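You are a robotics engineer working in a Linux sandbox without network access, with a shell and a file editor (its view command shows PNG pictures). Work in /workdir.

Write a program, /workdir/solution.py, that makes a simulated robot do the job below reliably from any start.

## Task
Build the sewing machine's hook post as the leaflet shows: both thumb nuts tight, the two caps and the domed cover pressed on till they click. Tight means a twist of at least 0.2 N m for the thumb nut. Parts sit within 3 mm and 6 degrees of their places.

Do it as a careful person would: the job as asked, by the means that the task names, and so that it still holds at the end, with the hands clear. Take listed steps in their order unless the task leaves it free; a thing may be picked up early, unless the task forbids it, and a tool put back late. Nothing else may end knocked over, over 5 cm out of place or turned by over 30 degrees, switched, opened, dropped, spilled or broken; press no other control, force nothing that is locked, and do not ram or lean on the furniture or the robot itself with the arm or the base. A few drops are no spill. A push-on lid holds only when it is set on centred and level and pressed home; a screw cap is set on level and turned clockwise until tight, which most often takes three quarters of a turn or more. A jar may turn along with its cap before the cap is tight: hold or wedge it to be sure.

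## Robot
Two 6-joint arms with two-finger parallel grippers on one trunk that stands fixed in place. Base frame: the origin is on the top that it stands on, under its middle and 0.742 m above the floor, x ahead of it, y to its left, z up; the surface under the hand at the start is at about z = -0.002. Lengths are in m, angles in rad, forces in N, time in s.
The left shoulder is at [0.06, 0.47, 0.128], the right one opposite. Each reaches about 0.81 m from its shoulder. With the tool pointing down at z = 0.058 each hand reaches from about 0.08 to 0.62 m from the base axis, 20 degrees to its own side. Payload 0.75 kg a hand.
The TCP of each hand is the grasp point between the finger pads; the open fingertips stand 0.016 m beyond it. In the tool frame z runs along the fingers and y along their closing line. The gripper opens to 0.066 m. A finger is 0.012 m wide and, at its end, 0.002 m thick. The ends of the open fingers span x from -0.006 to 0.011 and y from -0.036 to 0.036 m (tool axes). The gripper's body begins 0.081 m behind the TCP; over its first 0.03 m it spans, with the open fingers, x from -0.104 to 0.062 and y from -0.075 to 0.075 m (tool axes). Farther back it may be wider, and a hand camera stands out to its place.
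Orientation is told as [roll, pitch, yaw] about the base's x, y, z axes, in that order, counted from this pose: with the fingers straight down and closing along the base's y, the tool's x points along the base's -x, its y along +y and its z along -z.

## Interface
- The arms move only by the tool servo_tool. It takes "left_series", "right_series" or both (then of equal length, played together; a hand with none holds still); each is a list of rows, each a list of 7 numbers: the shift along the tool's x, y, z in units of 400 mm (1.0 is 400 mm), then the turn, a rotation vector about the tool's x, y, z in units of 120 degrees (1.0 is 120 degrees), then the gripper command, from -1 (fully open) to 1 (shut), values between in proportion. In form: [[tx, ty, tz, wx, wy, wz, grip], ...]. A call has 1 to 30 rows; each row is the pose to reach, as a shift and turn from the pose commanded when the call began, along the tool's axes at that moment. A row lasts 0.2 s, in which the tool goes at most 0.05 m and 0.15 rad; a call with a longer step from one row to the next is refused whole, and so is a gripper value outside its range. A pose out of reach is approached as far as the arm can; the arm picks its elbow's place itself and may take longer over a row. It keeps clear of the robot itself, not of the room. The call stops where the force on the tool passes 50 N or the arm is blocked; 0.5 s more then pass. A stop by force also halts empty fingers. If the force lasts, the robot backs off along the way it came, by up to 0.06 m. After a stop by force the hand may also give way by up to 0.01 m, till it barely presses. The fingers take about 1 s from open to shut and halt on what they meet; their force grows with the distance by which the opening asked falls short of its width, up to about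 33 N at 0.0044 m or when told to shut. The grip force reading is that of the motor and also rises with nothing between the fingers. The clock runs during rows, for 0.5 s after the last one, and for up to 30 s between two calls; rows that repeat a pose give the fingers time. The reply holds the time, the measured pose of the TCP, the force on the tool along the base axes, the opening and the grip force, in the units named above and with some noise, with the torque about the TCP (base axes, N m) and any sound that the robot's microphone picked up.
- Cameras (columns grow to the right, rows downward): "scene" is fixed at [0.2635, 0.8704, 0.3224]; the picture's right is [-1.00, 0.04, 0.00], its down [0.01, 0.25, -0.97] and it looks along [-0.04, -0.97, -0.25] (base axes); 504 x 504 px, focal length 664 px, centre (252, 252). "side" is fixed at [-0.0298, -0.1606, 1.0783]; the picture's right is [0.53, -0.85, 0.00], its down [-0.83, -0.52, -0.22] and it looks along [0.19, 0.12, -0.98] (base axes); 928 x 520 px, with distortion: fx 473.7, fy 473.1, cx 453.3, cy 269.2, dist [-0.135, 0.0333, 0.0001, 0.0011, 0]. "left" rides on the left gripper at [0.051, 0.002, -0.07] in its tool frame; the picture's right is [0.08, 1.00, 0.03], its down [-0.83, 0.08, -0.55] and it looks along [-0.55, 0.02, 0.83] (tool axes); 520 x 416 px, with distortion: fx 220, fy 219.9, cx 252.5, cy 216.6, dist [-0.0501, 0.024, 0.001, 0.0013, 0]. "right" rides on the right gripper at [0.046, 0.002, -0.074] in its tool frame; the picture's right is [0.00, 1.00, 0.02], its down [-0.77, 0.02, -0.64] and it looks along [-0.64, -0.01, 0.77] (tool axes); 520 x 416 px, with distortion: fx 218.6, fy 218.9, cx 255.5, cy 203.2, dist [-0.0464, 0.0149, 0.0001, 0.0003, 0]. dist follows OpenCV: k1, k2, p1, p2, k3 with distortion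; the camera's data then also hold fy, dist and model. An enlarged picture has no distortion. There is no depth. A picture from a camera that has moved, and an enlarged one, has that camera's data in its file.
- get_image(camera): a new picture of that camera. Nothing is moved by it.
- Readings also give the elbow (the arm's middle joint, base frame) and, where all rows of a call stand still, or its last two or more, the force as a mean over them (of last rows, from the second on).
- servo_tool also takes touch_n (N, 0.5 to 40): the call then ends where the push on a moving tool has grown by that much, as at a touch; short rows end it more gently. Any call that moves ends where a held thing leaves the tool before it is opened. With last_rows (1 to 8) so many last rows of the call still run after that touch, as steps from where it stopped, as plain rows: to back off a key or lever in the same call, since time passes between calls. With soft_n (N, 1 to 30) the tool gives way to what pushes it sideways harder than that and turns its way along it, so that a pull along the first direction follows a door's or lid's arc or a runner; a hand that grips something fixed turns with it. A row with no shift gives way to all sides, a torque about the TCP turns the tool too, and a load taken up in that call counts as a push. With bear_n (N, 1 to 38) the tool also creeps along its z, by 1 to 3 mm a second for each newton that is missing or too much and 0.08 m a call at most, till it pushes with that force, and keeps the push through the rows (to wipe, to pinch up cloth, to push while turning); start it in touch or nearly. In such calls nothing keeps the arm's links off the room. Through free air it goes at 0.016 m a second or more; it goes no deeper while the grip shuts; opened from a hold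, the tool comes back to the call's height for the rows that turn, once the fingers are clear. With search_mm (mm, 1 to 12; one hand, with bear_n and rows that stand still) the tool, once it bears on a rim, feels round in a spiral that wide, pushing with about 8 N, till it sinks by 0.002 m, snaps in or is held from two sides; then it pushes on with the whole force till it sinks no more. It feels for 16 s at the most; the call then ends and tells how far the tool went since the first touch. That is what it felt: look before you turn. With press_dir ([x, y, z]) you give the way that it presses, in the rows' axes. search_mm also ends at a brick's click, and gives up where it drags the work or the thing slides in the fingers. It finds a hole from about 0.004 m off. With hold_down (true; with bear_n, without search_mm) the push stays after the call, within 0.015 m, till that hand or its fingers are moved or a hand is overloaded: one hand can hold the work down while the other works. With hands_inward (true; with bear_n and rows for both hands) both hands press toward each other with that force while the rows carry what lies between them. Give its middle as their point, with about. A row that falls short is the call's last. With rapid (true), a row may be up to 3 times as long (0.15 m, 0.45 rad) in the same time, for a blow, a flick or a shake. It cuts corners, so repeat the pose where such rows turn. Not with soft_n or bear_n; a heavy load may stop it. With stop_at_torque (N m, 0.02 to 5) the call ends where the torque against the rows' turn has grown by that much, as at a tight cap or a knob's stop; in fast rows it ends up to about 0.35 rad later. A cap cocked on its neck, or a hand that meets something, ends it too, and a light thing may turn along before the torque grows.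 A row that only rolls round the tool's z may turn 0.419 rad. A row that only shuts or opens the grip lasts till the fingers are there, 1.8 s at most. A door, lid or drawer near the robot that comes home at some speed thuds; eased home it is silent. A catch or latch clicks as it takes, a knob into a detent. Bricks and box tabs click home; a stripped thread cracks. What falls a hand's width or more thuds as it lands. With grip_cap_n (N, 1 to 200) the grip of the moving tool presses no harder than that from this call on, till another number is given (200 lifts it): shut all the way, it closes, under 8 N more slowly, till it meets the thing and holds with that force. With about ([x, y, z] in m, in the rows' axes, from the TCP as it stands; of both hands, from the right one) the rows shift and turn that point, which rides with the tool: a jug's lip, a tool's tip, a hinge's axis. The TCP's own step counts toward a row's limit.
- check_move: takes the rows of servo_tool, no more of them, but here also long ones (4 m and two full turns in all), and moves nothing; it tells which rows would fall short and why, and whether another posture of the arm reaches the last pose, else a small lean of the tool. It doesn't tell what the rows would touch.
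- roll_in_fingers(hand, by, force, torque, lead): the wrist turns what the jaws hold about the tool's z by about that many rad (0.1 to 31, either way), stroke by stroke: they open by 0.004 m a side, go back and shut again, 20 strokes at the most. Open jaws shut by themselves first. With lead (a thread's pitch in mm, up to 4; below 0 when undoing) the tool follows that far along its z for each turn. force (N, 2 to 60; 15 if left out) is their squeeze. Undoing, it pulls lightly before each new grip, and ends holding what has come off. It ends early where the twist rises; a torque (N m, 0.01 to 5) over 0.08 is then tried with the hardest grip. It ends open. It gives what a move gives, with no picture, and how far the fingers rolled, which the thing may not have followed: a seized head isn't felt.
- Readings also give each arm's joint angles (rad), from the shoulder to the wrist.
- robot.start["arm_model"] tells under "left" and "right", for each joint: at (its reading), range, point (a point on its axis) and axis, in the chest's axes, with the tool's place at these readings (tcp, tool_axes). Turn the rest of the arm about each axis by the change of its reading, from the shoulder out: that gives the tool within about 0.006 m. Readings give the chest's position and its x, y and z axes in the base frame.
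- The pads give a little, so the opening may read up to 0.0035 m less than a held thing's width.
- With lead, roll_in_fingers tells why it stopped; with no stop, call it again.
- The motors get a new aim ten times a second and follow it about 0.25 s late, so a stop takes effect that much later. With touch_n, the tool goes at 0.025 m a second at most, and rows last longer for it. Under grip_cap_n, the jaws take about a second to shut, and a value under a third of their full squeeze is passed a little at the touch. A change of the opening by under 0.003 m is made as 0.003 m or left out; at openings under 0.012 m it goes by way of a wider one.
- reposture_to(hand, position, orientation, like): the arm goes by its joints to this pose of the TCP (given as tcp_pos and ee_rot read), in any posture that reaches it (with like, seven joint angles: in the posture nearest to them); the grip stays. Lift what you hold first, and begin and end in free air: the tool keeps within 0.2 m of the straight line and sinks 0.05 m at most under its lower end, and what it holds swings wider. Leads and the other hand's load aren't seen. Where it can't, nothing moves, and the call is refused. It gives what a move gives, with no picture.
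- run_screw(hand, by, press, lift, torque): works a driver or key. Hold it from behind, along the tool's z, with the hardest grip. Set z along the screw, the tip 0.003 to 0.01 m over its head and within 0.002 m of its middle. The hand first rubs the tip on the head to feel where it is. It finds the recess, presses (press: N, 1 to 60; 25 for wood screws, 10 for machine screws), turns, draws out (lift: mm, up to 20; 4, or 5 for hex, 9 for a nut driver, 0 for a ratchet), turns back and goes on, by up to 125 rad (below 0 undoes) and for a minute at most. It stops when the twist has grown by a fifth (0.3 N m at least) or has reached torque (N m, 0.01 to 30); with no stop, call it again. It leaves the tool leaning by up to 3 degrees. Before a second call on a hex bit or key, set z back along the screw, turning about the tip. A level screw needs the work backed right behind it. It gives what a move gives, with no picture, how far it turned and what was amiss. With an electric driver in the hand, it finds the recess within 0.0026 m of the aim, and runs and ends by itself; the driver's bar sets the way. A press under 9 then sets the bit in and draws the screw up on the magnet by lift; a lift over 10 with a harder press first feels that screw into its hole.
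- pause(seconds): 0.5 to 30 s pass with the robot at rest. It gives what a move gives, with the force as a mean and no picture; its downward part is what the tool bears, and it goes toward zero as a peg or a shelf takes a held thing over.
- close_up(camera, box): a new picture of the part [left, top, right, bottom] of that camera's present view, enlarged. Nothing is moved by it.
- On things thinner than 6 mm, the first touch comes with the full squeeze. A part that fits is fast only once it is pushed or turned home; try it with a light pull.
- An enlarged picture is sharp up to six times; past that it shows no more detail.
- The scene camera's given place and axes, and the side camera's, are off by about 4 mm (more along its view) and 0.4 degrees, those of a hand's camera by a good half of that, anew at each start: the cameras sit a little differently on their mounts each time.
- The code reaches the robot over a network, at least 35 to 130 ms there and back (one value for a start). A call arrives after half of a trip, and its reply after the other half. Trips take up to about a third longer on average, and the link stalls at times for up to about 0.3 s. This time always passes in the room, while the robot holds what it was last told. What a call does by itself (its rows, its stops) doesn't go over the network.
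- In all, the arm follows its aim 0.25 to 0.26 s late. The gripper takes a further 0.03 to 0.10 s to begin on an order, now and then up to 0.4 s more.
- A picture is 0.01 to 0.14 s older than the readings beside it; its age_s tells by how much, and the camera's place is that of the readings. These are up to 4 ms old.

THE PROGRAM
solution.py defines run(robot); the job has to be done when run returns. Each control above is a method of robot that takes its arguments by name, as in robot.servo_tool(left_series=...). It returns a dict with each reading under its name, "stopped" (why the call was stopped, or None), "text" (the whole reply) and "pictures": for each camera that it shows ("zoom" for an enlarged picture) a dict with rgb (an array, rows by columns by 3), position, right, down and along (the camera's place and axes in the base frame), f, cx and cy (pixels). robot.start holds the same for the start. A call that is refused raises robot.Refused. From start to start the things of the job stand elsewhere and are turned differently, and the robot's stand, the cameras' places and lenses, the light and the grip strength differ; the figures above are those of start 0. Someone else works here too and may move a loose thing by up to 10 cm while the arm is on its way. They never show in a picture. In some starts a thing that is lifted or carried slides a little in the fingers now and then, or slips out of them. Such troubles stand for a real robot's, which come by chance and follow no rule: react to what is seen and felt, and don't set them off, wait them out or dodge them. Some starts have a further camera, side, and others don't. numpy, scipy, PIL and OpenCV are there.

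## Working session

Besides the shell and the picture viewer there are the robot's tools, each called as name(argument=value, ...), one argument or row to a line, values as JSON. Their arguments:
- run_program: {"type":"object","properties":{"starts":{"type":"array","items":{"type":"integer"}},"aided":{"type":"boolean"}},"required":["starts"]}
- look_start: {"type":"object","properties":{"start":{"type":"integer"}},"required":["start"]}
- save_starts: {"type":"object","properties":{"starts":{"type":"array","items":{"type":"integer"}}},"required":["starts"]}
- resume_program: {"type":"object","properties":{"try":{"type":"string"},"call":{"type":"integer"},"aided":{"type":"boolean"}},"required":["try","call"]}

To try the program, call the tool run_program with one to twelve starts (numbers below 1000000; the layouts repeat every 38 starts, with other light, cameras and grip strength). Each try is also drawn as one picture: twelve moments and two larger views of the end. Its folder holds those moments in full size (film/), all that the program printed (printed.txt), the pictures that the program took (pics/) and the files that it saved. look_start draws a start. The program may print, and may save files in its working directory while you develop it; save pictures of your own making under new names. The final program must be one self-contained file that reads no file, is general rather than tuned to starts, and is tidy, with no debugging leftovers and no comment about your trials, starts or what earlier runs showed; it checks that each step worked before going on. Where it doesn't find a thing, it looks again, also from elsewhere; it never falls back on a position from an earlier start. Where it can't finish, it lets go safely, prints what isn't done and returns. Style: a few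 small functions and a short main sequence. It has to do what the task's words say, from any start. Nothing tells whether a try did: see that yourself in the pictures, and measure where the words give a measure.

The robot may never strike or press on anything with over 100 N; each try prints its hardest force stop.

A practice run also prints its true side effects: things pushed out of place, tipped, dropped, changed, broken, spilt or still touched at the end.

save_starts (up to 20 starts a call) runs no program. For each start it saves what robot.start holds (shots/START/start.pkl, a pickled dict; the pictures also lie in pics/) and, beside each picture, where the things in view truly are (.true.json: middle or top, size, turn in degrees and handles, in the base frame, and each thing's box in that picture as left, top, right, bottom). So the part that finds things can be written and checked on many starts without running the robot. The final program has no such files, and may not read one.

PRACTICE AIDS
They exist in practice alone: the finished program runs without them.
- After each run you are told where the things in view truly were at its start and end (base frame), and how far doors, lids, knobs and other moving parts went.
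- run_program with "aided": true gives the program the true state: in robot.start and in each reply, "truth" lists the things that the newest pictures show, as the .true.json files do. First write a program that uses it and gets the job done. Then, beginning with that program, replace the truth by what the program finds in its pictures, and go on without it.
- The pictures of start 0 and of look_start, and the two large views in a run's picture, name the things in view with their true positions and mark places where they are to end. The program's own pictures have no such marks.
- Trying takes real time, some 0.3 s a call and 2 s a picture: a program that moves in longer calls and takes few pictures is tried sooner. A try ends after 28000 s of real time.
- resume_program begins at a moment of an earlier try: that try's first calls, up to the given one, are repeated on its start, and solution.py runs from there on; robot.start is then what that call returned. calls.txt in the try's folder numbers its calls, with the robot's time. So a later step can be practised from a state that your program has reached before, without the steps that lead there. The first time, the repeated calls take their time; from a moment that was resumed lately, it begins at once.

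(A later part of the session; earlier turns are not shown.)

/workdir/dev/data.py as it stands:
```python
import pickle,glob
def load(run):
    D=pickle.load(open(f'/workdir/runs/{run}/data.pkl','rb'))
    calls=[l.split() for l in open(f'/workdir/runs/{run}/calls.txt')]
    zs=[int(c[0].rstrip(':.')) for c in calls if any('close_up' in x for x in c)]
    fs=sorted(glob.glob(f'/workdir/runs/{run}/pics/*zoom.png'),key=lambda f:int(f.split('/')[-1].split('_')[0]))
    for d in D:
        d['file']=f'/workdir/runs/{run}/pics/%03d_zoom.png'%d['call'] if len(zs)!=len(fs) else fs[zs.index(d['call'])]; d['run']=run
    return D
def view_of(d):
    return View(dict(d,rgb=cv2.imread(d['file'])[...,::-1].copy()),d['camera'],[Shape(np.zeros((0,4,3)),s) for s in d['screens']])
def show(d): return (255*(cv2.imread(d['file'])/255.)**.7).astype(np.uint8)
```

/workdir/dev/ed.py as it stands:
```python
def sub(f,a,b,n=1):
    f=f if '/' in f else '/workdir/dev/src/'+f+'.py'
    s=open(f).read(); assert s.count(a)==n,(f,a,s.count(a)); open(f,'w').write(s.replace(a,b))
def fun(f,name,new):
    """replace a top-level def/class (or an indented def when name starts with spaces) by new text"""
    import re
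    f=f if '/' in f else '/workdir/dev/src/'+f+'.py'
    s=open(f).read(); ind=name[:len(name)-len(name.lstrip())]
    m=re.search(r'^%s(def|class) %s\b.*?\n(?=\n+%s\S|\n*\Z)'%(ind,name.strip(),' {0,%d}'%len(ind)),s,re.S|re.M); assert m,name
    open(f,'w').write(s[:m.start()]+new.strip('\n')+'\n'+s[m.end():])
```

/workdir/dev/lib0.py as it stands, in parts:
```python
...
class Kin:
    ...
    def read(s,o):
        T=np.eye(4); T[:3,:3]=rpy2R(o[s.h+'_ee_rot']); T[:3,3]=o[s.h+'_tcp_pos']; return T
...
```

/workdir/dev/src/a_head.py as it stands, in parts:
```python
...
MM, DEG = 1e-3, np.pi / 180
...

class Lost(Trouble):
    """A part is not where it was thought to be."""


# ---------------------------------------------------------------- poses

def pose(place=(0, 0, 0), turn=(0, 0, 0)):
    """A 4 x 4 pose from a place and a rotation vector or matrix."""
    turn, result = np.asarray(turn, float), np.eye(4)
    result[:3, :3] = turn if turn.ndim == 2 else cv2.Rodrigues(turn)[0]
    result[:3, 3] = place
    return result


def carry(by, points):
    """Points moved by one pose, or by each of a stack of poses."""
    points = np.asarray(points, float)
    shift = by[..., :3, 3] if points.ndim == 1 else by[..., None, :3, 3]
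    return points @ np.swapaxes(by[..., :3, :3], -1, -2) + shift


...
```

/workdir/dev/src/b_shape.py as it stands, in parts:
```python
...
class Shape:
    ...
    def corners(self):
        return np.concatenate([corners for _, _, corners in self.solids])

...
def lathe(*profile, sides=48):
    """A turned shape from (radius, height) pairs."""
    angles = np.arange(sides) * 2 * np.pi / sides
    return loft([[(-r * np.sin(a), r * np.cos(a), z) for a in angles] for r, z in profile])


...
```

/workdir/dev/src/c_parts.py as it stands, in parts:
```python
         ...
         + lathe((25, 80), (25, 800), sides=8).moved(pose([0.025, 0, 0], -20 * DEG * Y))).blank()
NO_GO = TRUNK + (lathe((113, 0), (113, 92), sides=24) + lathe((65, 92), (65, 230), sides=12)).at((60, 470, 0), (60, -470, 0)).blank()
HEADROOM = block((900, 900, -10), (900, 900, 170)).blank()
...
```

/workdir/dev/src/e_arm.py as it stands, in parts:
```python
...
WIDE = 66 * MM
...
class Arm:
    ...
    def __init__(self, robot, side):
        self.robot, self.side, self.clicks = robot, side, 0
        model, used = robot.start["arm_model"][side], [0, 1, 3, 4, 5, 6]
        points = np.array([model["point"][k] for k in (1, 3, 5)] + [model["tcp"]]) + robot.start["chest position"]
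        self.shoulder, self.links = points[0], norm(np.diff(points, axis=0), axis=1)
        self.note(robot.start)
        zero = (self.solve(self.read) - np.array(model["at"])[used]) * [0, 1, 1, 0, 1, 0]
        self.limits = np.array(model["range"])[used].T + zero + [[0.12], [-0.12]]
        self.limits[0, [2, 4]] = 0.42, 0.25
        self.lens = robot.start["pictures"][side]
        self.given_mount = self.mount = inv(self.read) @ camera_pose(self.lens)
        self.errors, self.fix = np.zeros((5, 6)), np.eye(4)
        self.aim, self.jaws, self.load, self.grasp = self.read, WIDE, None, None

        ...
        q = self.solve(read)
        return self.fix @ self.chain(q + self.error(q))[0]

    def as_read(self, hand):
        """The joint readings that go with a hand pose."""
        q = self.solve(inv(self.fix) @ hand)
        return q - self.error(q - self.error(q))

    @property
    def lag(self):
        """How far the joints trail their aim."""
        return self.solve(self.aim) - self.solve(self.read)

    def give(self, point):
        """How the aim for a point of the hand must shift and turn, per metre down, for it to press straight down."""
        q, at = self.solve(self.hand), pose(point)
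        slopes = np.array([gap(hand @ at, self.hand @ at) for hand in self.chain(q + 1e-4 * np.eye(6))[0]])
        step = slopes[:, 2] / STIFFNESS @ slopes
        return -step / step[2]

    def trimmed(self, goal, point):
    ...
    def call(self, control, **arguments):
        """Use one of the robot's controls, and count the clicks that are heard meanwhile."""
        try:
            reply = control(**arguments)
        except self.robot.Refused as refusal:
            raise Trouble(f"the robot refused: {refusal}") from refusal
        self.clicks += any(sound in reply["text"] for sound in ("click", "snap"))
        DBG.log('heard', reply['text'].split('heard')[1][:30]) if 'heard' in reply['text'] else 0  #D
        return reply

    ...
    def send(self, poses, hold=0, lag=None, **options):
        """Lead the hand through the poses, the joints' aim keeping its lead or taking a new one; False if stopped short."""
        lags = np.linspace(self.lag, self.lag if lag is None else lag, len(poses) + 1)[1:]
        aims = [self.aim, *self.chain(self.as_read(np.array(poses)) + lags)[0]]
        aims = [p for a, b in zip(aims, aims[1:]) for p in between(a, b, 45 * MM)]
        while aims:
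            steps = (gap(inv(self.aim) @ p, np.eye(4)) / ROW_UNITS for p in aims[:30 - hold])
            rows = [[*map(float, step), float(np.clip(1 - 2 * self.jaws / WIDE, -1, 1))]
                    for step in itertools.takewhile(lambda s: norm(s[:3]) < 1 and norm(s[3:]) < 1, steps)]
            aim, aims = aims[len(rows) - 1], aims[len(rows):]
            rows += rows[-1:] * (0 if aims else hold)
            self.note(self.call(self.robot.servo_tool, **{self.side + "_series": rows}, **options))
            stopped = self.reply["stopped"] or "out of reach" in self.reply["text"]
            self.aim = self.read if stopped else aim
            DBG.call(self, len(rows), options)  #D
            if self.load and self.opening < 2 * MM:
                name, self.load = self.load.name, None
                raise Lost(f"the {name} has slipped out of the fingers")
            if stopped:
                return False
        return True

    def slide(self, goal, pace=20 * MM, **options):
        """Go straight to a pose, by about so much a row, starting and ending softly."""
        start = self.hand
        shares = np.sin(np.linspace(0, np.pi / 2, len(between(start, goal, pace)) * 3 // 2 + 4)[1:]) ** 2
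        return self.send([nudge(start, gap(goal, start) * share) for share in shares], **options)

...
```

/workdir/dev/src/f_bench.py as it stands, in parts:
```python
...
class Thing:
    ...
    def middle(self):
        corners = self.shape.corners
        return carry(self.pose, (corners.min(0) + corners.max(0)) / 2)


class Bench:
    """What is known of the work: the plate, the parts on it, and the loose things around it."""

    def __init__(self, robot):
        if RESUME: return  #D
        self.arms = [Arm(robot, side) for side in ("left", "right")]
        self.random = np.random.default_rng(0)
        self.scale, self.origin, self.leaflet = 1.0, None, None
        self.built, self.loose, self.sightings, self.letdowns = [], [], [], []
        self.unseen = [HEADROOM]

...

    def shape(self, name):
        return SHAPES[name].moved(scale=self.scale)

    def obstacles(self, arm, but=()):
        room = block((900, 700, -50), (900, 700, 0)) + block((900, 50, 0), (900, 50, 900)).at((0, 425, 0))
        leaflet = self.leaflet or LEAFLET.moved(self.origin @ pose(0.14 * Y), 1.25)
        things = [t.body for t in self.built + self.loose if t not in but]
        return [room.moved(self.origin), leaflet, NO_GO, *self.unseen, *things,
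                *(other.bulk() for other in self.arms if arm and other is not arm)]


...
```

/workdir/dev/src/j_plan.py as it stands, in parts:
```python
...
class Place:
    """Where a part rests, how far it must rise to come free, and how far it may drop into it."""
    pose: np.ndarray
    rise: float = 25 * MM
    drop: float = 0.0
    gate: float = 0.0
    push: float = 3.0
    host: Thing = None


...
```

```bash
cd /workdir && cat dev/src/h_survey.py dev/src/dbg.py; cat dev/build.py dev/ed.py dev/off.py dev/sk
```

```text
# ---------------------------------------------------------------- finding the parts

ROUND = ["bush", "long shaft", "short shaft", "nut", "bearing", "hook", "bobbin", "bobbin cap", "wheel", "dome"]
LARGE = ["column", "long shaft", "short shaft", "shaft block", "head plate", "wheel block"]
TINTS = {"nut": (-1.4, -0.05), "bobbin cap": (-1.1, -0.05), "short shaft": (-1.25, 0.05), "long shaft": (-0.3, 0.1),
         "head plate": (-0.45, -0.35), "bush": (-0.7, 1), "bearing": (-0.45, 0.45), "wheel": (-0.7, 0.8),
         "shaft block": (-0.4, 0.55), "wheel block": (-0.45, 0.65)}
UPRIGHT, LYING, OVERTURNED = (0, 0, 0), (0, 90, 0), (0, 180, 0)
LAID_OUT = {"long shaft": (UPRIGHT, 6), "short shaft": (UPRIGHT, 6), "dome": (LYING, 0)}
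FALLEN = {}


def table_spots(bench):
    """Points all over the bare table."""
    spots = carry(bench.origin, list(itertools.product(np.arange(-0.6, 0.61, 0.03), np.arange(-0.39, 0.37, 0.03), [0.01])))
    return spots[np.minimum(TRUNK.distance(spots, 0.01), LEAFLET.moved(bench.origin @ pose(0.18 * Y)).distance(spots, 0.01)) > 0]


def sharpness(eye, spots):
    """How well, from 0 to 1, things at the spots can be told from an eye."""
    sight = eye - spots
    return np.clip((0.65 - norm(sight, axis=-1)) / 0.2, 0, 1) * np.clip((unit(sight)[..., 2] - 0.45) / 0.25, 0, 1)


def overview(bench, spots, worth, earlier):
    """A wide picture, from a new place, that shows most of the spots by their worth."""
    options = []
    for arm in bench.arms:
        hands = vantages(bench, arm, bench.random.choice(spots, 600, p=worth / worth.sum()), 0.24, 0.44, 35 * DEG)
        cameras = hands @ arm.mount
        x, y, z = np.moveaxis(carry(inv(cameras), spots), -1, 0)
        seen = (abs(x) < 1.05 * z) & (abs(y) < 0.8 * z)
        seen[seen] = both_fingers(FINGER, WIDE - 12 * MM).thickness(carry(inv(hands), spots)[seen], arm.mount[:3, 3]) < MM
        gains = (seen * sharpness(cameras[:, None, :3, 3], spots) * np.sqrt(abs(z) / norm([x, y, z], axis=0))) @ worth
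        for view in earlier:
            gains *= np.minimum(norm(cameras[:, :3, 3] - view.eye, axis=1) / 0.12, 1)
        options += [(gain * (0.8 if parked(arm) else 1), arm, hand) for gain, hand in zip(gains, hands)]
    if not options:
        raise Trouble("there is nowhere to look from")
    _, arm, hand = max(options, key=lambda option: option[0])
    take_turn(bench, arm)
    travel(bench, arm, hand)
    view = arm.look_around()
    view.screens += [other.bulk(other is not arm).moved(inv(view.camera)) for other in bench.arms]
    return view


def find_leaflet(bench, views):
    """The leaflet's bulk: its front and sides are the outermost long edges behind the plate."""
    def outermost(starts, run):
        points = carry(bench.origin, starts[:, None] + np.linspace(0, 1, 40)[:, None] * run).reshape(-1, 3)
        scores = np.zeros(len(starts))
        for view in views:
            seen, strength = view.shows(points, [TRUNK]), np.zeros(len(points))
            if seen.any():
                pixels, along, _ = view.strokes(points[seen], bench.origin[:3, :3] @ run / 40)
                strength[seen] = view.crossings(pixels, along, 3)[1].max(1)
            scores = np.maximum(scores, strength.reshape(-1, 40).sum(1) / (seen.reshape(-1, 40).sum(1) + 10))
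        return starts[(scores > 0.5).argmax()]

    front = outermost(np.linspace([-0.14, 0.135, 0], [-0.14, 0.21, 0], 38), 0.28 * X)[1]
    slope = np.array([0, 0.205, 0.283])
    ends = [outermost(np.linspace([0.28 * s, front, 0], [0.14 * s, front, 0], 70), 0.6 * slope) for s in (-1, 1)]
    return bulk_of(carry(bench.origin, [end + step for end in ends for step in (-0.01 * Z, slope, slope * Y)]))


def rests(bench, name, fallen):
    """The poses, over the base frame's origin, in which a thing can be found."""
    shape, result = bench.shape(name), []
    for tilt, lift in [LAID_OUT.get(name, (UPRIGHT, 0))] + [(tilt, 0) for tilt in FALLEN.get(name, []) if fallen]:
        rest = pose(turn=np.array(tilt) * DEG)
        corners = carry(rest, shape.corners)
        rest[2, 3] = bench.level + lift * MM * bench.scale - corners[:, 2].min()
        count = 1 if name in ROUND and abs(rest[2, 2]) > 0.99 else int(12 + 260 * np.ptp(corners[:, :2], axis=0).max())
        result += [pose(turn=Z * 2 * np.pi * k / count) @ rest for k in range(count)]
    return result


def busy_pixels(bench, view, known):
    """Pixels, on a coarse grid, with edges where the table should be bare."""
    strength = cv2.dilate(edge_map(view, 3).max(0), np.ones((5, 5)))
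    pixels = np.argwhere(strength[2::5, 2::5] > 0.6)[:, ::-1] * 15 + 7
    rays = np.c_[(pixels - view.centre) / view.f, np.ones(len(pixels))] @ view.camera[:3, :3].T
    points = view.eye + rays * (bench.level + 5 * MM - view.eye[2]) / np.minimum(rays[:, 2:], -0.01)
    x, y, _ = carry(inv(bench.origin), points).T
    bare = (abs(x) < 0.62) & (abs(y + 0.02) < 0.39) & (sharpness(view.eye, points) > 0)
    for shift in np.array([X, -X, Y, -Y]) * 6 * MM:
        bare[bare] = view.shows(points[bare] + shift, known)
    return pixels[bare]


def fit_on_table(view, shape, guess, others=(), blur=4):
    upright = pose(turn=guess[:3, :3])
    match = fit([view], shape.moved(upright), pose(guess[:3, 3]), spread([5, 5, 2], [0.5, 0.5, 5]), others, blur)
    match.pose = match.pose @ upright
    return match


def likeness(view, thing):
    """How well, from 0 to 1, a thing's lightness and redness against the table agree with its kind."""
    inner = view.project(thing.body.edges[:, 0] - MM * thing.body.edges[:, 2:].sum(1))
    outer = view.project(thing.pose[:3, 3] + turns(Z, np.arange(60)) @ X * np.linspace(0.04, 0.1, 60)[:, None])
    own, around = (cv2.remap(view.tone, p[None].astype(np.float32), None, cv2.INTER_LINEAR)[0] + 5 for p in (inner, outer))
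    ratio = np.log(np.median(own, axis=0) / np.percentile(around, 70, axis=0))
    light, red = TINTS.get(thing.name, (-0.25, 0))
    thing.tint = ratio.mean(), ratio[0] - ratio[2]  #D
    return np.exp(-((ratio.mean() - light) / 0.8) ** 4 - ((ratio[0] - ratio[2] - red) / (0.25 + 0.3 * max(red, 0))) ** 4)


def candidates(bench, view, name, pixels, known, fallen, slots):
    """Things of one kind that the picture may show around the pixels, each with the length of edge that speaks for it."""
    shape, guesses, tried = bench.shape(name), [], []
    slack = 5 if np.ptp(shape.corners, axis=0)[:2].max() > 0.1 else 3
    cells = (np.unique(pixels // (30 * slack), axis=0) + 0.5) * 30 * slack
    for rest in rests(bench, name, fallen):
        middle = carry(rest, shape.edges[:, 0].mean(0))
        guesses += [pose(view.hit(cell, middle) - middle) @ rest for cell in cells]
    for guess in slots + [guess for _, guess in sweep(view, shape, guesses, 19 * slack, slack, keep=40)]:
        if len(tried) < 16 and sum(norm((guess - other)[:3, 3]) < 15 * MM for other in tried) < 2:
            tried.append(guess)
            match = fit_on_table(view, shape, guess, known, 1.5 * slack)
            thing = Thing(name, shape, match.pose)
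            thing.q = match.quality  #D
            if match.quality > 0.5 and likeness(view, thing) > 0.4 and view.shows(thing.body.edges[::5, 0] + 8 * MM * Z, known).mean() > 0.55:
                yield (match.quality - 0.45) * match.length * likeness(view, thing), thing


def spot_things(bench, view, names, fallen):
    """The things that best explain one wide picture; the large ones are told first."""
    things = []
    for group in [n for n in LARGE if n in names], [n for n in SHAPES if n in names and n not in LARGE]:
        known = [bench.leaflet, TRUNK, *(t.body for t in bench.built + bench.loose + things)]
        pixels, known = busy_pixels(bench, view, known), [MATS, *known]
        slots = [t.pose @ pose(19 * MM * bench.scale * Z, 90 * DEG * Y) for t in bench.loose + things if t.name == "wheel block"]
        claims = [claim for name in group
                  for claim in candidates(bench, view, name, pixels, known, name in fallen, slots * (name == "wheel"))]
        for _, thing in sorted(claims, key=lambda claim: -claim[0]):
            apart = all(t.body.distance(thing.middle[None], 0.1)[0] > 4 * MM for t in things)
            if apart and sum(t.name == thing.name for t in things) < names.count(thing.name):
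                things.append(thing)
    return things


def survey(bench, names, fallen=()):
    """Look over the table until each of the named things has been seen in the same place twice."""
    bench.unseen, bench.loose = [HEADROOM, *(t.body for t in bench.loose)], []
    spots, names, views, hunches = table_spots(bench), list(names), [], []
    looks, likely = np.zeros(len(spots)), np.exp(-norm(spots - bench.origin[:3, 3], axis=1) ** 2 / 0.15)
    while names:
        if len(views) == 24:
            raise Trouble("not found: " + ", ".join(names))
        hints = sum(np.exp(-norm(spots[:, :2] - t.middle[:2], axis=1) ** 2 / 0.002)
                    for t in hunches if t.name.split()[0] in " ".join(names))
        view = overview(bench, spots, likely * 0.2 ** looks + 10 * hints * 0.3 ** looks, views)
        views.append(view)
        bench.leaflet = find_leaflet(bench, views)
        for thing in spot_things(bench, view, names, names if len(views) > 9 else fallen):
            if any(t.name == thing.name and norm((t.pose - thing.pose)[:3, 3]) < 15 * MM
                   and abs(t.pose[:3, 2] @ thing.pose[:3, 2]) > 0.9 for t in hunches):
                names.remove(thing.name)
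                bench.loose.append(thing)
            hunches.append(thing)
        looks += view.shows(spots, [bench.leaflet, TRUNK, *(t.body for t in bench.built)]) * sharpness(view.eye, spots)
        DBG.pano(bench, view, len(views), names, hunches)  #D
    bench.unseen = []


class _Debug:
    def __init__(s): s.t0=time.time(); s.n=0; s.seen={}; s.calls=0; s.data=[]; s.moves=[]; s.truth=None; s.sim=0; s.verbose=False
    def wrap(s,robot):
        np.set_printoptions(precision=2,suppress=True,linewidth=200)
        class W:
            start=robot.start; Refused=robot.Refused
            def __getattr__(w,name):
                def f(**k):
                    s.calls+=1; o=getattr(robot,name)(**k)
                    s.truth=o.get('truth') or s.truth; s.seen.update({(t['name'],tuple(t['centre'])):t for t in o.get('truth') or []}); s.sim=o.get('time_s',s.sim); return o
                return f
        s.truth=robot.start.get('truth'); s.robot=W(); s.f=open('log.txt','w'); return s.robot
    def log(s,*a):
        print('[%d %.0fs %.0fr]'%(s.calls,s.sim,time.time()-s.t0),*[('%.4g'%x if isinstance(x,float) else x) for x in a],file=s.f,flush=True)
    def call(s,arm,n,opt):
        o=arm.reply; s.moves.append(dict(call=s.calls,side=arm.side,n=n,aim=arm.solve(arm.aim),q=arm.solve(arm.read),F=arm.force,T=o[arm.side+'_ft_torque'],fn=[f.name for f in traceback.extract_stack()][-5:-1])); extra=[l for l in o['text'].split('\n') if not l.startswith(('time_s','left_','right_','chest','left joints','right joints'))]
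        if extra or s.verbose: s.log('   ',arm.side[0],n,opt or '',(arm.hand[:3,3]*1e3).round(1),'F',arm.force,'T',o[arm.side+'_ft_torque'],'w',arm.opening*1e3,o[arm.side+'_grip_force'],*extra)
    def pic(s,tag,view,shapes=(),others=()):
        cv2.imwrite('v%04d_%s.jpg'%(s.calls,tag.replace(' ','_')),overlay(view,list(shapes),others),[1,90])
    def keep(s,tag,view,**k):
        s.data.append(dict(tag=tag,call=s.calls,f=view.f,cx=view.centre[0]+.5,cy=view.centre[1]+.5,camera=view.camera,screens=[x.moved(view.camera).solids for x in view.screens],**k))
    def pano(s,bench,view,i,names,hunches):
        s.n+=1; cv2.imwrite('pano%d.png'%s.n,view.rgb[...,::-1]); s.keep('pano',view,i=s.n); s.log('pano',s.n,'missing',len(names),names if len(names)<5 else '')
        if not names and s.truth:
            T=[(TRUE_NAMES.get(t['name']),np.array(t['centre'])) for t in s.seen.values()]
            s.log('SURVEY',i,[(t.name,round(d*1e3)) for t in bench.loose for d in [min([norm(c-t.middle) for n,c in T if n==t.name],default=0)] if d>.012])
    def dump(s):
        if s.truth:
            s.seen={}
            for cam in s.robot.start['pictures']:
                if cam in('scene','side'): s.robot.get_image(camera=cam)
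            pickle.dump(list(s.seen.values()),open('end.pkl','wb'))
        s.log('END'); pickle.dump(s.data,open('data.pkl','wb')); pickle.dump(s.moves,open('moves.pkl','wb'))
    def shot(s,tag,P,k=6,cams=('scene','side')):
        for cam in cams:
            p=s.robot.start['pictures'].get(cam)
            if p is None: continue
            d=np.array(P)-p['position']; x,y=d@p['right']/(d@p['along']),d@p['down']/(d@p['along']); r=x*x+y*y
            if 'dist' in p: m=1+p['dist'][0]*r+p['dist'][1]*r*r; x*=m; y*=m
            H,W=p['rgb'].shape[:2]; u=np.clip(x*p['f']+p['cx'],W/2/k,W-W/2/k); v=np.clip(y*p['f']+p['cy'],H/2/k,H-H/2/k)
            z=s.robot.close_up(camera=cam,box=[int(u-W/2/k),int(v-H/2/k),int(u+W/2/k),int(v+H/2/k)])['pictures']['zoom']
            im=z['rgb'][...,::-1]; c=max(0,(im.shape[1]-520)//2)
            cv2.imwrite('v%04d_%s_%s.jpg'%(s.calls,tag.replace(' ','_'),cam),(255*(im[:,c:c+520]/255.)**.7).astype(np.uint8),[1,90])
DBG=_Debug()
TRUE_NAMES={'flanged bush':'bush','short feed shaft':'short shaft','long hook shaft':'long shaft','post column':'column','head plate':'head plate','ball bearing':'bearing','rotary hook':'hook','green bobbin':'bobbin','feed wheel':'wheel','thumb nut':'nut','bobbin cap':'bobbin cap','needle plate cap':'needle cap','domed cover':'dome','shaft block':'shaft block','slotted block':'wheel block'}
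def from_truth(bench,truth):
    T={}
    for t in truth:
        n=TRUE_NAMES.get(t['name'])
        if n and 'block' not in n:
            sh=bench.shape(n); c=sh.corners; R=turns(Z,t['yaw']*DEG)@(turns(Y,np.pi/2) if n in('dome','wheel') else np.eye(3))
            bench.loose.append(Thing(n,sh,pose(t['centre']-R@(c.min(0)+c.max(0))/2,R))); T[n]=bench.loose[-1].pose
    a,b=T['long shaft'][:3,3],T['short shaft'][:3,3]
    bench.loose.append(Thing('shaft block',bench.shape('shaft block'),pose([*((a+b)/2)[:2],bench.level],Z*np.arctan2(*(a-b)[1::-1]))))
    bench.loose.append(Thing('wheel block',bench.shape('wheel block'),pose([*T['wheel'][:2,3],bench.level],T['wheel'][:3,:3]@turns(Y,-np.pi/2))))
    bench.unseen=[]
    c=[t for t in truth if t['name']=='post column'][0]; DBG.log('true scale',c['size'][0]/.194,'level',c['foot_top_z'][0])
def save_state(bench,k):
    th=lambda L:[(t.name,t.pose,t.seat,t.rise) for t in L]; DBG.log('STEP',k)
    pickle.dump(dict(k=k,calls=DBG.calls,scale=bench.scale,origin=bench.origin,built=th(bench.built),loose=th(bench.loose),leaflet=bench.leaflet and bench.leaflet.solids,
        arms=[{n:getattr(a,n) for n in('errors','mount','seen_mount','given_mount','shoulder','links','limits')}|dict(lens=dict(a.lens,rgb=a.lens['rgb'][...,:0])) for a in bench.arms]),open('state_%02d_%d.pkl'%(k,DBG.calls),'wb'))
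def load_state(robot,f):
    S=pickle.load(open(f,'rb')); bench=object.__new__(Bench); bench.arms=[]
    for side,d in zip(('left','right'),S['arms']):
        a=object.__new__(Arm); a.__dict__.update(d,robot=robot,side=side,clicks=0,fix=np.eye(4),jaws=WIDE,load=None,grasp=None); a.note(robot.start); a.aim=a.read; bench.arms.append(a)
    bench.__dict__.update(random=np.random.default_rng(0),scale=S['scale'],origin=S['origin'],leaflet=S['leaflet'] and Shape(np.zeros((0,4,3)),S['leaflet']),unseen=[],sightings=[],letdowns=[])
    bench.built,bench.loose=([Thing(n,bench.shape(n),*p) for n,*p in S[k]] for k in('built','loose')); DBG.calls=S['calls']
    return bench,S['k']
RESUME=None
import sys,glob,re
# usage: build.py main.py [final]
fs=sorted(f for f in glob.glob('/workdir/dev/src/[a-y]_*.py'))
final=sys.argv[2:]==['final']
src=''.join(open(f).read() for f in fs[:1]+([] if final else ['/workdir/dev/src/dbg.py'])+fs[1:]+[sys.argv[1]])
if final: src=re.sub(r'\n{4,}','\n\n\n',''.join(l for l in src.splitlines(True) if not l.rstrip().endswith('#D')))
if sys.argv[2:] and not final: f=glob.glob('/workdir/runs/%s/state_%02d_*.pkl'%(sys.argv[2],int(sys.argv[3])))[0]; print(f); src=src.replace('RESUME=None','RESUME=%r'%f)
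compile(src,'solution.py','exec'); open('/workdir/solution.py','w').write(src); print(len(src.splitlines()),'lines')
def sub(f,a,b,n=1):
    f=f if '/' in f else '/workdir/dev/src/'+f+'.py'
    s=open(f).read(); assert s.count(a)==n,(f,a,s.count(a)); open(f,'w').write(s.replace(a,b))
def fun(f,name,new):
    """replace a top-level def/class (or an indented def when name starts with spaces) by new text"""
    import re
    f=f if '/' in f else '/workdir/dev/src/'+f+'.py'
    s=open(f).read(); ind=name[:len(name)-len(name.lstrip())]
    m=re.search(r'^%s(def|class) %s\b.*?\n(?=\n+%s\S|\n*\Z)'%(ind,name.strip(),' {0,%d}'%len(ind)),s,re.S|re.M); assert m,name
    open(f,'w').write(s[:m.start()]+new.strip('\n')+'\n'+s[m.end():])
"""offline: exec this; bench=state(run,k)"""
import glob,sys
for f in ['a_head','dbg']+[p.split('/')[-1][:-3] for p in sorted(glob.glob('/workdir/dev/src/[b-y]_*.py'))]: exec(compile(open(f'/workdir/dev/src/{f}.py').read(),f,'exec'))
exec(open('/workdir/dev/data.py').read()); sys.path.insert(0,'/workdir/dev')
from montage import montage
np.set_printoptions(precision=2,suppress=True,linewidth=200); DBG.f=sys.stdout; DBG.pic=lambda *a,**k:0
class Fake:
    def __init__(s,n): s.start=pickle.load(open(f'/workdir/shots/{n%38}/start.pkl','rb'))
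def state(run,k): return load_state(Fake(int(run.split('start')[1])),glob.glob(f'/workdir/runs/{run}/state_{k:02d}_*.pkl')[0])[0]
#!/usr/bin/env python3
# sk RUN step [laststep]: compact story of steps
import sys,re
run=sys.argv[1]; a=int(sys.argv[2]); b=int(sys.argv[3]) if sys.argv[3:] else a; k=-1; out=''
num=lambda s:[float(x) for x in re.findall(r'-?\d+\.?\d*(?:e[-+]\d+)?',s)]
for l in open(f'/workdir/runs/{run}/log.txt'):
    m=re.match(r'\[(\d+) \S+ \S+\] +(\S+)(.*)',l)
    if not m: continue
    c,tag,r=m.groups()
    if tag=='STEP': k=int(r)
    if not a<=k<=b: continue
    v=num(r)
    if tag=='plan': out+=f'\n{c} plan{r}'
    elif tag=='pre': out+=' pre%.2f'%v[0]
    elif tag=='gripped': out+=' w%.1f/%.1f'%(v[0],v[1])
    elif tag=='load' and (v[0]<.55 or abs(v[5])>30 or max(map(abs,v[1:4]))>1): out+=' L(%.2f x%.1f z%.1f r%d)'%(v[0],v[1],v[3],v[5])
    elif tag=='align' and (v[0]<.5 or max(map(abs,v[1:4]))>2): out+=' A(%.2f %.1f,%.1f,%.1f)'%tuple(v[:4])
    elif tag=='sink': out+=' %.1f:%d'%(-v[2],v[8])+('(%.0f,%.0f)'%(v[0],v[1]) if abs(complex(v[0],v[1]))>1.6 else '')
    elif tag=='left': out+=' =%.1f @%s\n     '%(v[0],c)
    elif tag=='CHECK': out+=' C(%.2f %.1f)'%(v[0],v[4])
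    elif tag=='TROUBLE': out+=f' !!{c}'+r.split('[')[0]
    elif tag in('heard','pressed','SURVEY','pick'): out+=f' <{tag}{r[:60]}>'
    elif 'stopped' in r and 'torque grew' not in r: out+=' <'+r[r.index('stopped'):][:80]+'>'
    elif 'reach' in r: out+=' <'+r[r.index('(row'):][:60]+'>'
print(out)
```

```bash
cd /workdir && ls runs/027_start18 | head -20; ls runs/027_start18/film | head -20; ls runs/*.png 2>/dev/null | tail -3; dev/sk 027_start18 0 14
```

```text
calls.txt
data.pkl
end.pkl
film
film.png
log.txt
moves.pkl
pano1.png
pano10.png
pano11.png
pano12.png
pano13.png
pano14.png
pano15.png
pano16.png
pano17.png
pano18.png
pano19.png
pano2.png
pano20.png
00_0s.png
01_57s.png
02_132s.png
03_220s.png
04_349s.png
05_535s.png
06_815s.png
07_1004s.png
08_1240s.png
09_1527s.png
10_1880s.png
11_2131s.png

156 plan bush 0.8055 via 0 left 0 lean -15 pre0.81 pre0.83 w21.5/22.9 A(0.84 0.1,-2.5,-1.4) A(0.81 -0.1,-2.5,-1.4) 20.3:1 17.9:1 15.0:3 12.0:2 9.2:2 7.0:2 2.2:2 1.6:3 0.1:10 0.0:10 A(0.78 -0.1,-2.5,-1.4) =-0.6 @190
      A(0.84 0.1,-2.8,-1.5) C(0.66 -0.3)
194 plan bush 0.9424 via 0 left 0 lean -15 pre0.74 pre0.03 !!199 the bush is not where it was  <SURVEY 6 []>
271 plan bush 0.7654 via 0 left 0 lean 0 pre0.75 pre0.78 w21.5/22.9 18.7:0 19.0:0 18.6:2 14.2:3 10.8:3 7.8:2 2.6:2 0.2:10 =-0.2 @306
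      C(0.69 -0.0)
310 plan long shaft 0.8772 via 0 left 0 lean -15 pre0.64 pre0.68 w9.2/9.9 A(0.78 -0.3,-2.1,-0.2) A(0.78 -0.3,-2.5,-0.2) 26.6:0 23.2:0 20.1:2 16.4:1 11.2:1 9.8:0 8.4:2 5.7:1 2.2:0 -0.9:4 -0.9:9(-1,2) -0.8:8(-1,3) -0.9:12(-1,3) A(0.75 -0.3,-2.4,-0.5) =-0.3 @350
      A(0.83 -0.1,-2.5,-0.3) C(0.71 -0.7)
354 plan short shaft 0.7695 via 0 left 0 lean -15 pre0.68 pre0.70 w9.4/9.9 25.9:-2 25.9:-1 25.7:0(-0,3) 24.3:0 20.0:1(1,-2) 15.6:1(1,-2) 8.8:-1 5.0:0 1.1:0 -1.5:5 -1.5:12(-2,3) =-1.8 @398
      C(0.63 -2.4)
402 plan column 1.271 via 0 right 1 lean -30 pre0.78 pre0.73 w41.7/41.7 A(0.00 0.0,0.0,0.0) A(0.65 -2.1,1.4,0.5) 22.2:-3 20.0:-3 19.2:-2(-2,1) 16.7:-1(-2,0) 14.0:-3 10.6:-2 11.3:-3 8.8:0 6.3:0 3.6:0 1.0:5 -0.4:7 -0.5:13 =-0.8 @449
      C(0.71 -0.9)
453 plan nut 2.098 via 0 right 1 lean -30 pre0.58 pre0.65 w25.5/26.8 16.3:0 16.1:2 14.2:3 10.1:1 7.1:1 7.1:12 L(0.73 x0.1 z0.2 r30) =6.6 @481
      C(0.58 6.9) C(0.59 4.9) C(0.57 3.6) C(0.60 2.3) C(0.58 1.1) C(0.57 1.7) C(0.58 1.5) C(0.56 1.7)
622 plan nut 0.7375 via 0 left 0 lean -15 pre0.03 !!628 the nut is not where it was  <SURVEY 7 [('nut', 13)]>
718 plan nut 2.176 via 0 left 0 lean 45 pre0.52 pre0.55 w25.6/26.8 L(0.55 x0.0 z-0.6 r10) L(0.53 x-0.3 z0.5 r2) L(0.51 x-0.1 z0.1 r-3) 16.3:0 13.9:2 12.4:2 9.8:2 6.5:6 6.4:11 6.2:14 A(0.66 1.7,-2.1,-0.8) =5.4 @751
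      C(0.56 5.8) C(0.58 4.0) C(0.59 3.0) C(0.60 1.6) C(0.58 0.4) C(0.62 0.5) C(0.60 0.3) A(0.57 0.6,-2.1,-1.3) C(0.56 0.2)
920 plan head plate 1.317 via 0 left 0 lean -15 pre0.67 pre0.70 w41.9/41.7 L(0.72 x0.6 z2.1 r-32) 33.0:-5 33.5:0 32.0:0(-1,2) 29.8:-1 23.3:1 18.5:1 17.2:-1 13.8:0 9.4:0 5.5:-4 5.1:0 1.4:0 -0.6:10 =-1.2 @958
      C(0.68 -1.8)
962 plan bearing 1.174 via 0 right 1 lean -15 pre0.83 pre0.86 w20.4/21.9 L(0.83 x-0.4 z1.1 r-20) A(0.48 -1.1,4.7,-0.0) A(0.66 -0.6,4.2,0.2) 17.3:2 13.0:2 12.6:9 12.6:10 12.5:11 A(0.41 -0.2,1.0,0.7) =12.2 @992
      A(0.69 -0.7,4.1,0.1) 17.1:-1 14.6:3(2,-2) 12.7:-1 12.4:10(-0,-2) 12.5:11 A(0.41 -0.5,2.2,0.5) =12.0 @1016
      A(0.62 -1.1,2.0,0.3) 15.1:-2 15.1:0 12.3:5 A(0.63 -0.8,2.1,0.3) =12.5 @1029
      A(0.64 -0.1,2.4,-0.0) 16.5:-2 16.5:0 15.0:3(-1,-2) 13.0:8 A(0.67 -0.3,3.0,0.2) =14.4 @1042
      A(0.68 -0.3,2.8,0.2) 15.0:0 14.9:2 12.4:6 12.2:4 12.2:5 A(0.63 -1.0,2.1,0.1) =12.7 @1062
      A(0.66 0.1,2.2,0.1) 15.5:-5 15.5:0 15.1:2(-2,-1) 14.8:3(-2,-0) 13.0:5 =15.2 @1083
      16.3:1 15.3:2 13.6:2(-2,1) 13.2:3 13.0:4 12.3:6 10.8:9 8.0:11 4.6:15(-0,2) 1.2:19(-0,2) 1.1:23(-0,2) 1.0:32(-0,2) A(0.63 -0.6,2.1,0.4) =1.1 @1108
      C(0.84 1.5)
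1112 plan hook 1.032 via 0 left 0 lean -15 pre0.75 pre0.75 w31.5/31.8 A(0.55 0.6,-2.7,-0.1) A(0.64 0.6,-3.1,-0.3) 8.0:-4 8.3:2(-1,3) 5.5:2(-0,2) 3.9:3 0.0:1 -0.6:5 -0.7:6 -0.9:15 A(0.74 0.8,-3.0,-0.8) =-0.6 @1147
      A(0.63 0.8,-3.0,-0.4) C(0.75 -0.4)
1151 plan bobbin 1.029 via 0 left 0 lean -15 pre0.70 pre0.73 w23.7/24.9 A(0.63 1.0,-3.0,-0.7) A(0.64 0.9,-3.0,-0.6) 18.6:3 14.0:3 10.6:3 10.2:4 6.2:4 2.8:3 -0.5:7 -0.6:7 -0.6:11 -0.6:15 A(0.72 0.7,-3.1,-0.9) =0.3 @1183
      A(0.64 0.9,-2.6,-0.4) C(0.71 -1.2)
1187 plan bobbin cap 1.297 via 0 right 1 lean -30 pre0.87 pre0.81 w25.9/26.8 7.9:2 6.6:3 3.4:2 1.5:3 0.6:5 0.4:8(-1,-3) 0.3:11 0.4:11 0.4:14 0.0:20 -0.1:22(1,2) -2.4:22(1,3) -8.3:26(2,4) A(0.46 -0.7,1.1,-0.3) L(0.50 x-1.7 z0.4 r-18) =-7.3 @1223
      A(0.57 0.7,-2.9,-0.3) 6.8:1 3.9:1 3.0:9 3.0:11 2.9:9 2.9:11 2.0:17 1.9:20 1.7:26 1.2:30(1,-2) <heard : snap> 0.7:33(1,-2) <pressed 1> A(0.63 0.7,-2.5,-1.1) C(0.75 -0.3)
1249 plan wheel 1.099 via 0 left 0 lean 30 pre0.82 pre0.93 w4.8/6.0 L(0.83 x-0.9 z1.6 r2) A(0.60 2.1,-2.4,-0.7) L(0.81 x0.7 z-1.2 r-2) A(0.58 1.7,-2.6,-0.8) L(0.70 x0.8 z-1.1 r-1) 13.9:1 12.7:2 9.8:3 5.8:2 3.0:2 2.0:1 1.5:10 A(0.70 2.1,-2.9,-1.1) L(0.69 x1.0 z-1.4 r-1) =2.7 @1279
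      A(0.61 1.7,-2.6,-0.4) C(0.79 2.6) C(0.40 -0.5)
1285 plan needle cap 1.235 via 0 left 0 lean 0 pre0.81 pre0.84 w34.8/35.8 A(0.57 -0.4,-2.3,0.3) A(0.60 0.5,-2.6,-0.6) 14.6:-2 14.5:2(-1,2) 12.0:1 10.5:0 8.2:1 4.6:0 0.1:2 -0.6:0 -0.8:11 -0.8:12 -0.9:19 -1.0:22 <heard : snap> -2.1:24 A(0.69 0.2,-2.4,-0.6) =-2.0 @1330
      C(0.84 -2.2)
1334 plan dome 1.648 via 0 right 1 lean 60 pre0.78 pre0.81 w40.6/41.3 39.8:1 36.7:1 34.8:3 31.6:2 28.5:2 25.9:1 24.0:1 20.6:3(-1,-1) 16.3:2 13.3:1 10.5:2 8.7:2 6.0:2 1.5:4 1.5:5 1.4:7 1.4:9 1.4:13 1.2:17 0.5:19 -0.7:24 <heard : snap> -1.8:23 A(0.53 -0.5,1.9,-2.0) L(0.77 x1.7 z-1.6 r0) =2.4 @1383
      C(0.78 2.1)
```

View /workdir/start0/pics/000_side.png

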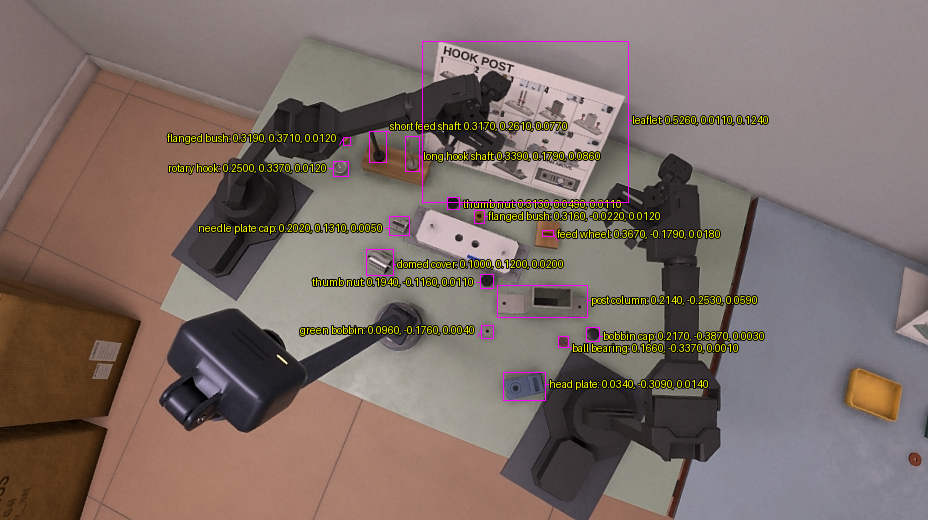

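```bash
cd /workdir && cat dev/truth.py; python3 - <<'E'
import pickle,numpy as np,json,glob
np.set_printoptions(precision=1,suppress=True,linewidth=200)
T=pickle.load(open('runs/027_start18/end.pkl','rb'))
for t in T: print({k:(np.round(np.array(v)*1e3,1) if k in('centre','size') else v) for k,v in t.items() if k not in('box',)})
E
tail -5 runs/027_start18/printed.txt; ls runs/027_start18 | grep -v '^v0\|^v1\|^pano\|^state'
```

```text
import json,pickle,numpy as np
def truth(s):
    seen={}
    for cam in ['side','scene','left','right']:
        for t in json.load(open(f'/workdir/shots/{s}/pics/000_{cam}.true.json'))['things']:
            seen[(t['name'],tuple(t['centre']))]=t
    return list(seen.values())
{'name': 'flanged bush', 'centre': array([258.,  18.,  17.]), 'size': array([23., 23., 27.]), 'yaw': 171.0, 'tilt': 0, 'foot_top_z': [0.003, 0.03]}
{'name': 'short feed shaft', 'centre': array([255.,  56.,  74.]), 'size': array([ 27.,  27., 136.]), 'yaw': -147.0, 'tilt': 0, 'foot_top_z': [0.006, 0.143]}
{'name': 'flanged bush', 'centre': array([255.,  56.,  17.]), 'size': array([23., 23., 27.]), 'yaw': -152.0, 'tilt': 0, 'foot_top_z': [0.003, 0.03]}
{'name': 'long hook shaft', 'centre': array([258.,  18.,  84.]), 'size': array([ 27.,  27., 155.]), 'yaw': -121.0, 'tilt': 0, 'foot_top_z': [0.006, 0.161]}
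{'name': 'post column', 'centre': array([256.,  37.,  79.]), 'size': array([194.,  42., 115.]), 'yaw': -86.0, 'tilt': 0, 'foot_top_z': [0.021, 0.136]}
{'name': 'head plate', 'centre': array([256.,  37., 145.]), 'size': array([80., 42., 30.]), 'yaw': -86.0, 'tilt': 0, 'foot_top_z': [0.13, 0.161]}
{'name': 'ball bearing', 'centre': array([258.,  18., 150.]), 'size': array([22., 22.,  7.]), 'yaw': -12.0, 'tilt': 0, 'foot_top_z': [0.146, 0.153]}
{'name': 'rotary hook', 'centre': array([257.,  18., 167.]), 'size': array([32., 32., 27.]), 'yaw': -153.0, 'tilt': 0, 'foot_top_z': [0.153, 0.181]}
{'name': 'green bobbin', 'centre': array([258.,  18., 170.]), 'size': array([25., 25., 11.]), 'yaw': -123.0, 'tilt': 0, 'foot_top_z': [0.164, 0.176]}
{'name': 'feed wheel', 'centre': array([254.,  59., 163.]), 'size': array([ 6., 26., 26.]), 'yaw': -86.0, 'tilt': 34, 'foot_top_z': [0.144, 0.181]}
{'name': 'thumb nut', 'centre': array([262., -45.,  42.]), 'size': array([27., 27., 25.]), 'yaw': 53.0, 'tilt': 0, 'foot_top_z': [0.029, 0.054]}
{'name': 'thumb nut', 'centre': array([251., 119.,  42.]), 'size': array([27., 27., 25.]), 'yaw': -117.0, 'tilt': 0, 'foot_top_z': [0.029, 0.054]}
{'name': 'bobbin cap', 'centre': array([257.,  18., 180.]), 'size': array([27., 27.,  9.]), 'yaw': 101.0, 'tilt': 0, 'foot_top_z': [0.176, 0.185]}
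{'name': 'needle plate cap', 'centre': array([255.,  59., 168.]), 'size': array([26., 36., 15.]), 'yaw': 93.0, 'tilt': 0, 'foot_top_z': [0.161, 0.175]}
{'name': 'domed cover', 'centre': array([257.,  18., 173.]), 'size': array([42., 42., 53.]), 'yaw': -62.0, 'tilt': 0, 'foot_top_z': [0.147, 0.199]}
{'name': 'shaft block', 'centre': array([355., 354.,   8.]), 'size': array([150.,  60.,  30.]), 'yaw': -91.0, 'tilt': 0, 'foot_top_z': [-0.007, 0.023]}
{'name': 'slotted block', 'centre': array([207., 240.,   0.]), 'size': array([60., 50., 14.]), 'yaw': -81.0, 'tilt': 0, 'foot_top_z': [-0.007, 0.007]}
the bush is not where it was; trying again
the nut is not where it was; trying again
calls.txt
data.pkl
end.pkl
film
film.png
log.txt
moves.pkl
pics
printed.txt
solution.py
```

```bash
cd /workdir && cp -r dev/src dev/src_028 && cp dev/m_main.py dev/src_028/ && python3 - <<'E'
exec(open('dev/ed.py').read())
fun('a_head','Lost','''
class Lost(Trouble):
    """A part is not where it was thought to be, and has to be looked for."""

    def __init__(self, thing, what):
        super().__init__(f"the {thing.name} {what}")
        thing.astray = True
''')
# arm
sub('e_arm','self.robot, self.side, self.clicks = robot, side, 0','self.robot, self.side, self.clicked = robot, side, False')
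sub('e_arm','self.aim, self.jaws, self.load, self.grasp = self.read, WIDE, None, None','self.aim, self.jaws = self.read, WIDE\n        self.load, self.grasp, self.held_width = None, None, None')
sub('e_arm','''"""Use one of the robot's controls, and count the clicks that are heard meanwhile."""''','''"""Use one of the robot's controls, and listen for a click meanwhile."""''')
sub('e_arm','self.clicks += any(','self.clicked |= any(')
sub('e_arm','''            if self.load and self.opening < 2 * MM:
                name, self.load = self.load.name, None
                raise Lost(f"the {name} has slipped out of the fingers")
''','''            if self.load and self.opening < self.held_width - 3 * MM:
                raise Lost(self.unload(), "has slipped out of the fingers")
''')
sub('e_arm','''    def slide(self''','''    def unload(self):
        thing, self.load = self.load, None
        thing.pose = self.hand @ self.grasp
        return thing

    def slide(self''')
sub('dbg','clicks=0','clicked=False')
# bench
sub('f_bench','''    rise: float = 25 * MM

    @property
    def body''','''    rise: float = 25 * MM
    astray: bool = False

    @property
    def body''')
sub('f_bench','''        return carry(self.pose, (corners.min(0) + corners.max(0)) / 2)
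''','''        return carry(self.pose, (corners.min(0) + corners.max(0)) / 2)

    def matches(self, other):
        return (self.name == other.name and norm(self.middle - other.middle) < 15 * MM
                and abs(self.pose[:3, 2] @ other.pose[:3, 2]) > 0.9)
''')
sub('f_bench','self.built, self.loose, self.sightings, self.letdowns = [], [], [], []','self.built, self.loose, self.sightings, self.letdowns, self.mirages = [], [], [], [], []')
sub('dbg','letdowns=[]','letdowns=[],mirages=[]')
sub('f_bench','''    def shape(self, name):''','''    @property
    def clicked(self):
        return any(arm.clicked for arm in self.arms)

    def shape(self, name):''')
sub('f_bench','things = [t.body for t in self.built + self.loose if t not in but]','things = [t.body for t in self.built + self.loose if t not in but and not t.astray]')
sub('c_parts','lathe((113, 0), (113, 92), sides=24)','lathe((116, 0), (116, 95), sides=24)')
E
cat dev/t_pick.py; cat dev/t_det.py
```

```text
exec(open('/workdir/dev/off.py').read())
from truth import truth
import io
for n in range(38):
    b=state('022_start2',0); T=truth(n); b.loose=[]; b.built=[]
    c=[t for t in T if t['name']=='post column']
    if not c: print(n,'no column'); continue
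    b.scale=c[0]['size'][0]/.194; b.origin=pose([.4,0,c[0]['foot_top_z'][0]],-Z*np.pi/2); b.leaflet=LEAFLET.moved(pose([2,0,0])); DBG.f=io.StringIO()
    try: from_truth(b,T)
    except KeyError: b.unseen=[]
    for t in b.loose:
        if t.name not in HANDLING: continue
        best=(np.inf,)
        for arm in b.arms:
            for hold in HANDLING[t.name][1]:
                g=np.array(list(hold.grips(b.scale))); w=hold.width*MM*b.scale; e=effort(b,arm,t,Place(t.pose),g,w); i,j=np.unravel_index(e.argmin(),e.shape)
                h=t.pose@HANDLING[t.name][0][i]@g[j]
                best=min(best,(round(float(e.min()),1),arm.side,round(LEANS[j]/DEG),round(clearance(arm,arm.solve(h),[NO_GO],w+.012)*1e3)))
        if best[0]>2.2 or best[3]<15: print(n,t.name,t.middle,best)
exec(open('/workdir/dev/off.py').read())
def panos(run):
    for d in pickle.load(open(f'/workdir/runs/{run}/data.pkl','rb')):
        if d['tag']=='pano':
            d['file']=f'/workdir/runs/{run}/pano{d["i"]}.png'; d['screens']=d['screens']+([d['arms']] if 'arms' in d else []); yield view_of(d)
def truths(run): return [(TRUE_NAMES[t['name']],np.array(t['centre']),t['yaw']) for t in pickle.load(open(f'/workdir/runs/{run}/truth.pkl','rb')) if t['name'] in TRUE_NAMES]
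if __name__=='__main__':
  import os; FAINT=float(os.environ.get('F',FAINT))
  for n in sys.argv[1:]:
    run=f'020_start{n}'; b=state(run,0); V=list(panos(run)); T=truths(run); C=[0]*len(T); bad=[]; S=[]; t0=time.time()
    b.leaflet=find_leaflet(b,V); names=[n for n in list(SHAPES)[1:]]+['nut','bush']
    for i,v in enumerate(V):
        for th in spot_things(b,v,names,()):
            k=[k for k,t in enumerate(T) if t[0]==th.name and norm(t[1]-th.middle)<.017]
            if k:
                S.append((th.name,th.q,*th.tint)); C[k[0]]+=1; a=T[k[0]][2]*DEG; u=np.array([np.cos(a),np.sin(a),0])
                if th.name=='head plate' and u@th.pose[:3,0]<.95 or th.name in('column','needle cap','wheel block') and abs(u@th.pose[:3,0])<.95: bad.append((i,th.name,'yaw'))
            else: near=min(T,key=lambda t:norm(t[1]-th.middle)); bad.append((i,th.name,near[0],int(1e3*norm(near[1]-th.middle))))
        v.maps={}
    pickle.dump(S,open(f'/workdir/tmp/tint{n}.pkl','wb')); print(run,sum(C),'%.0fs'%(time.time()-t0),' '.join('%s:%d'%(t[0],c) for t,c in sorted(zip(T,C),key=lambda x:x[1]) if c<2),'\n   BAD',bad,flush=True)
```

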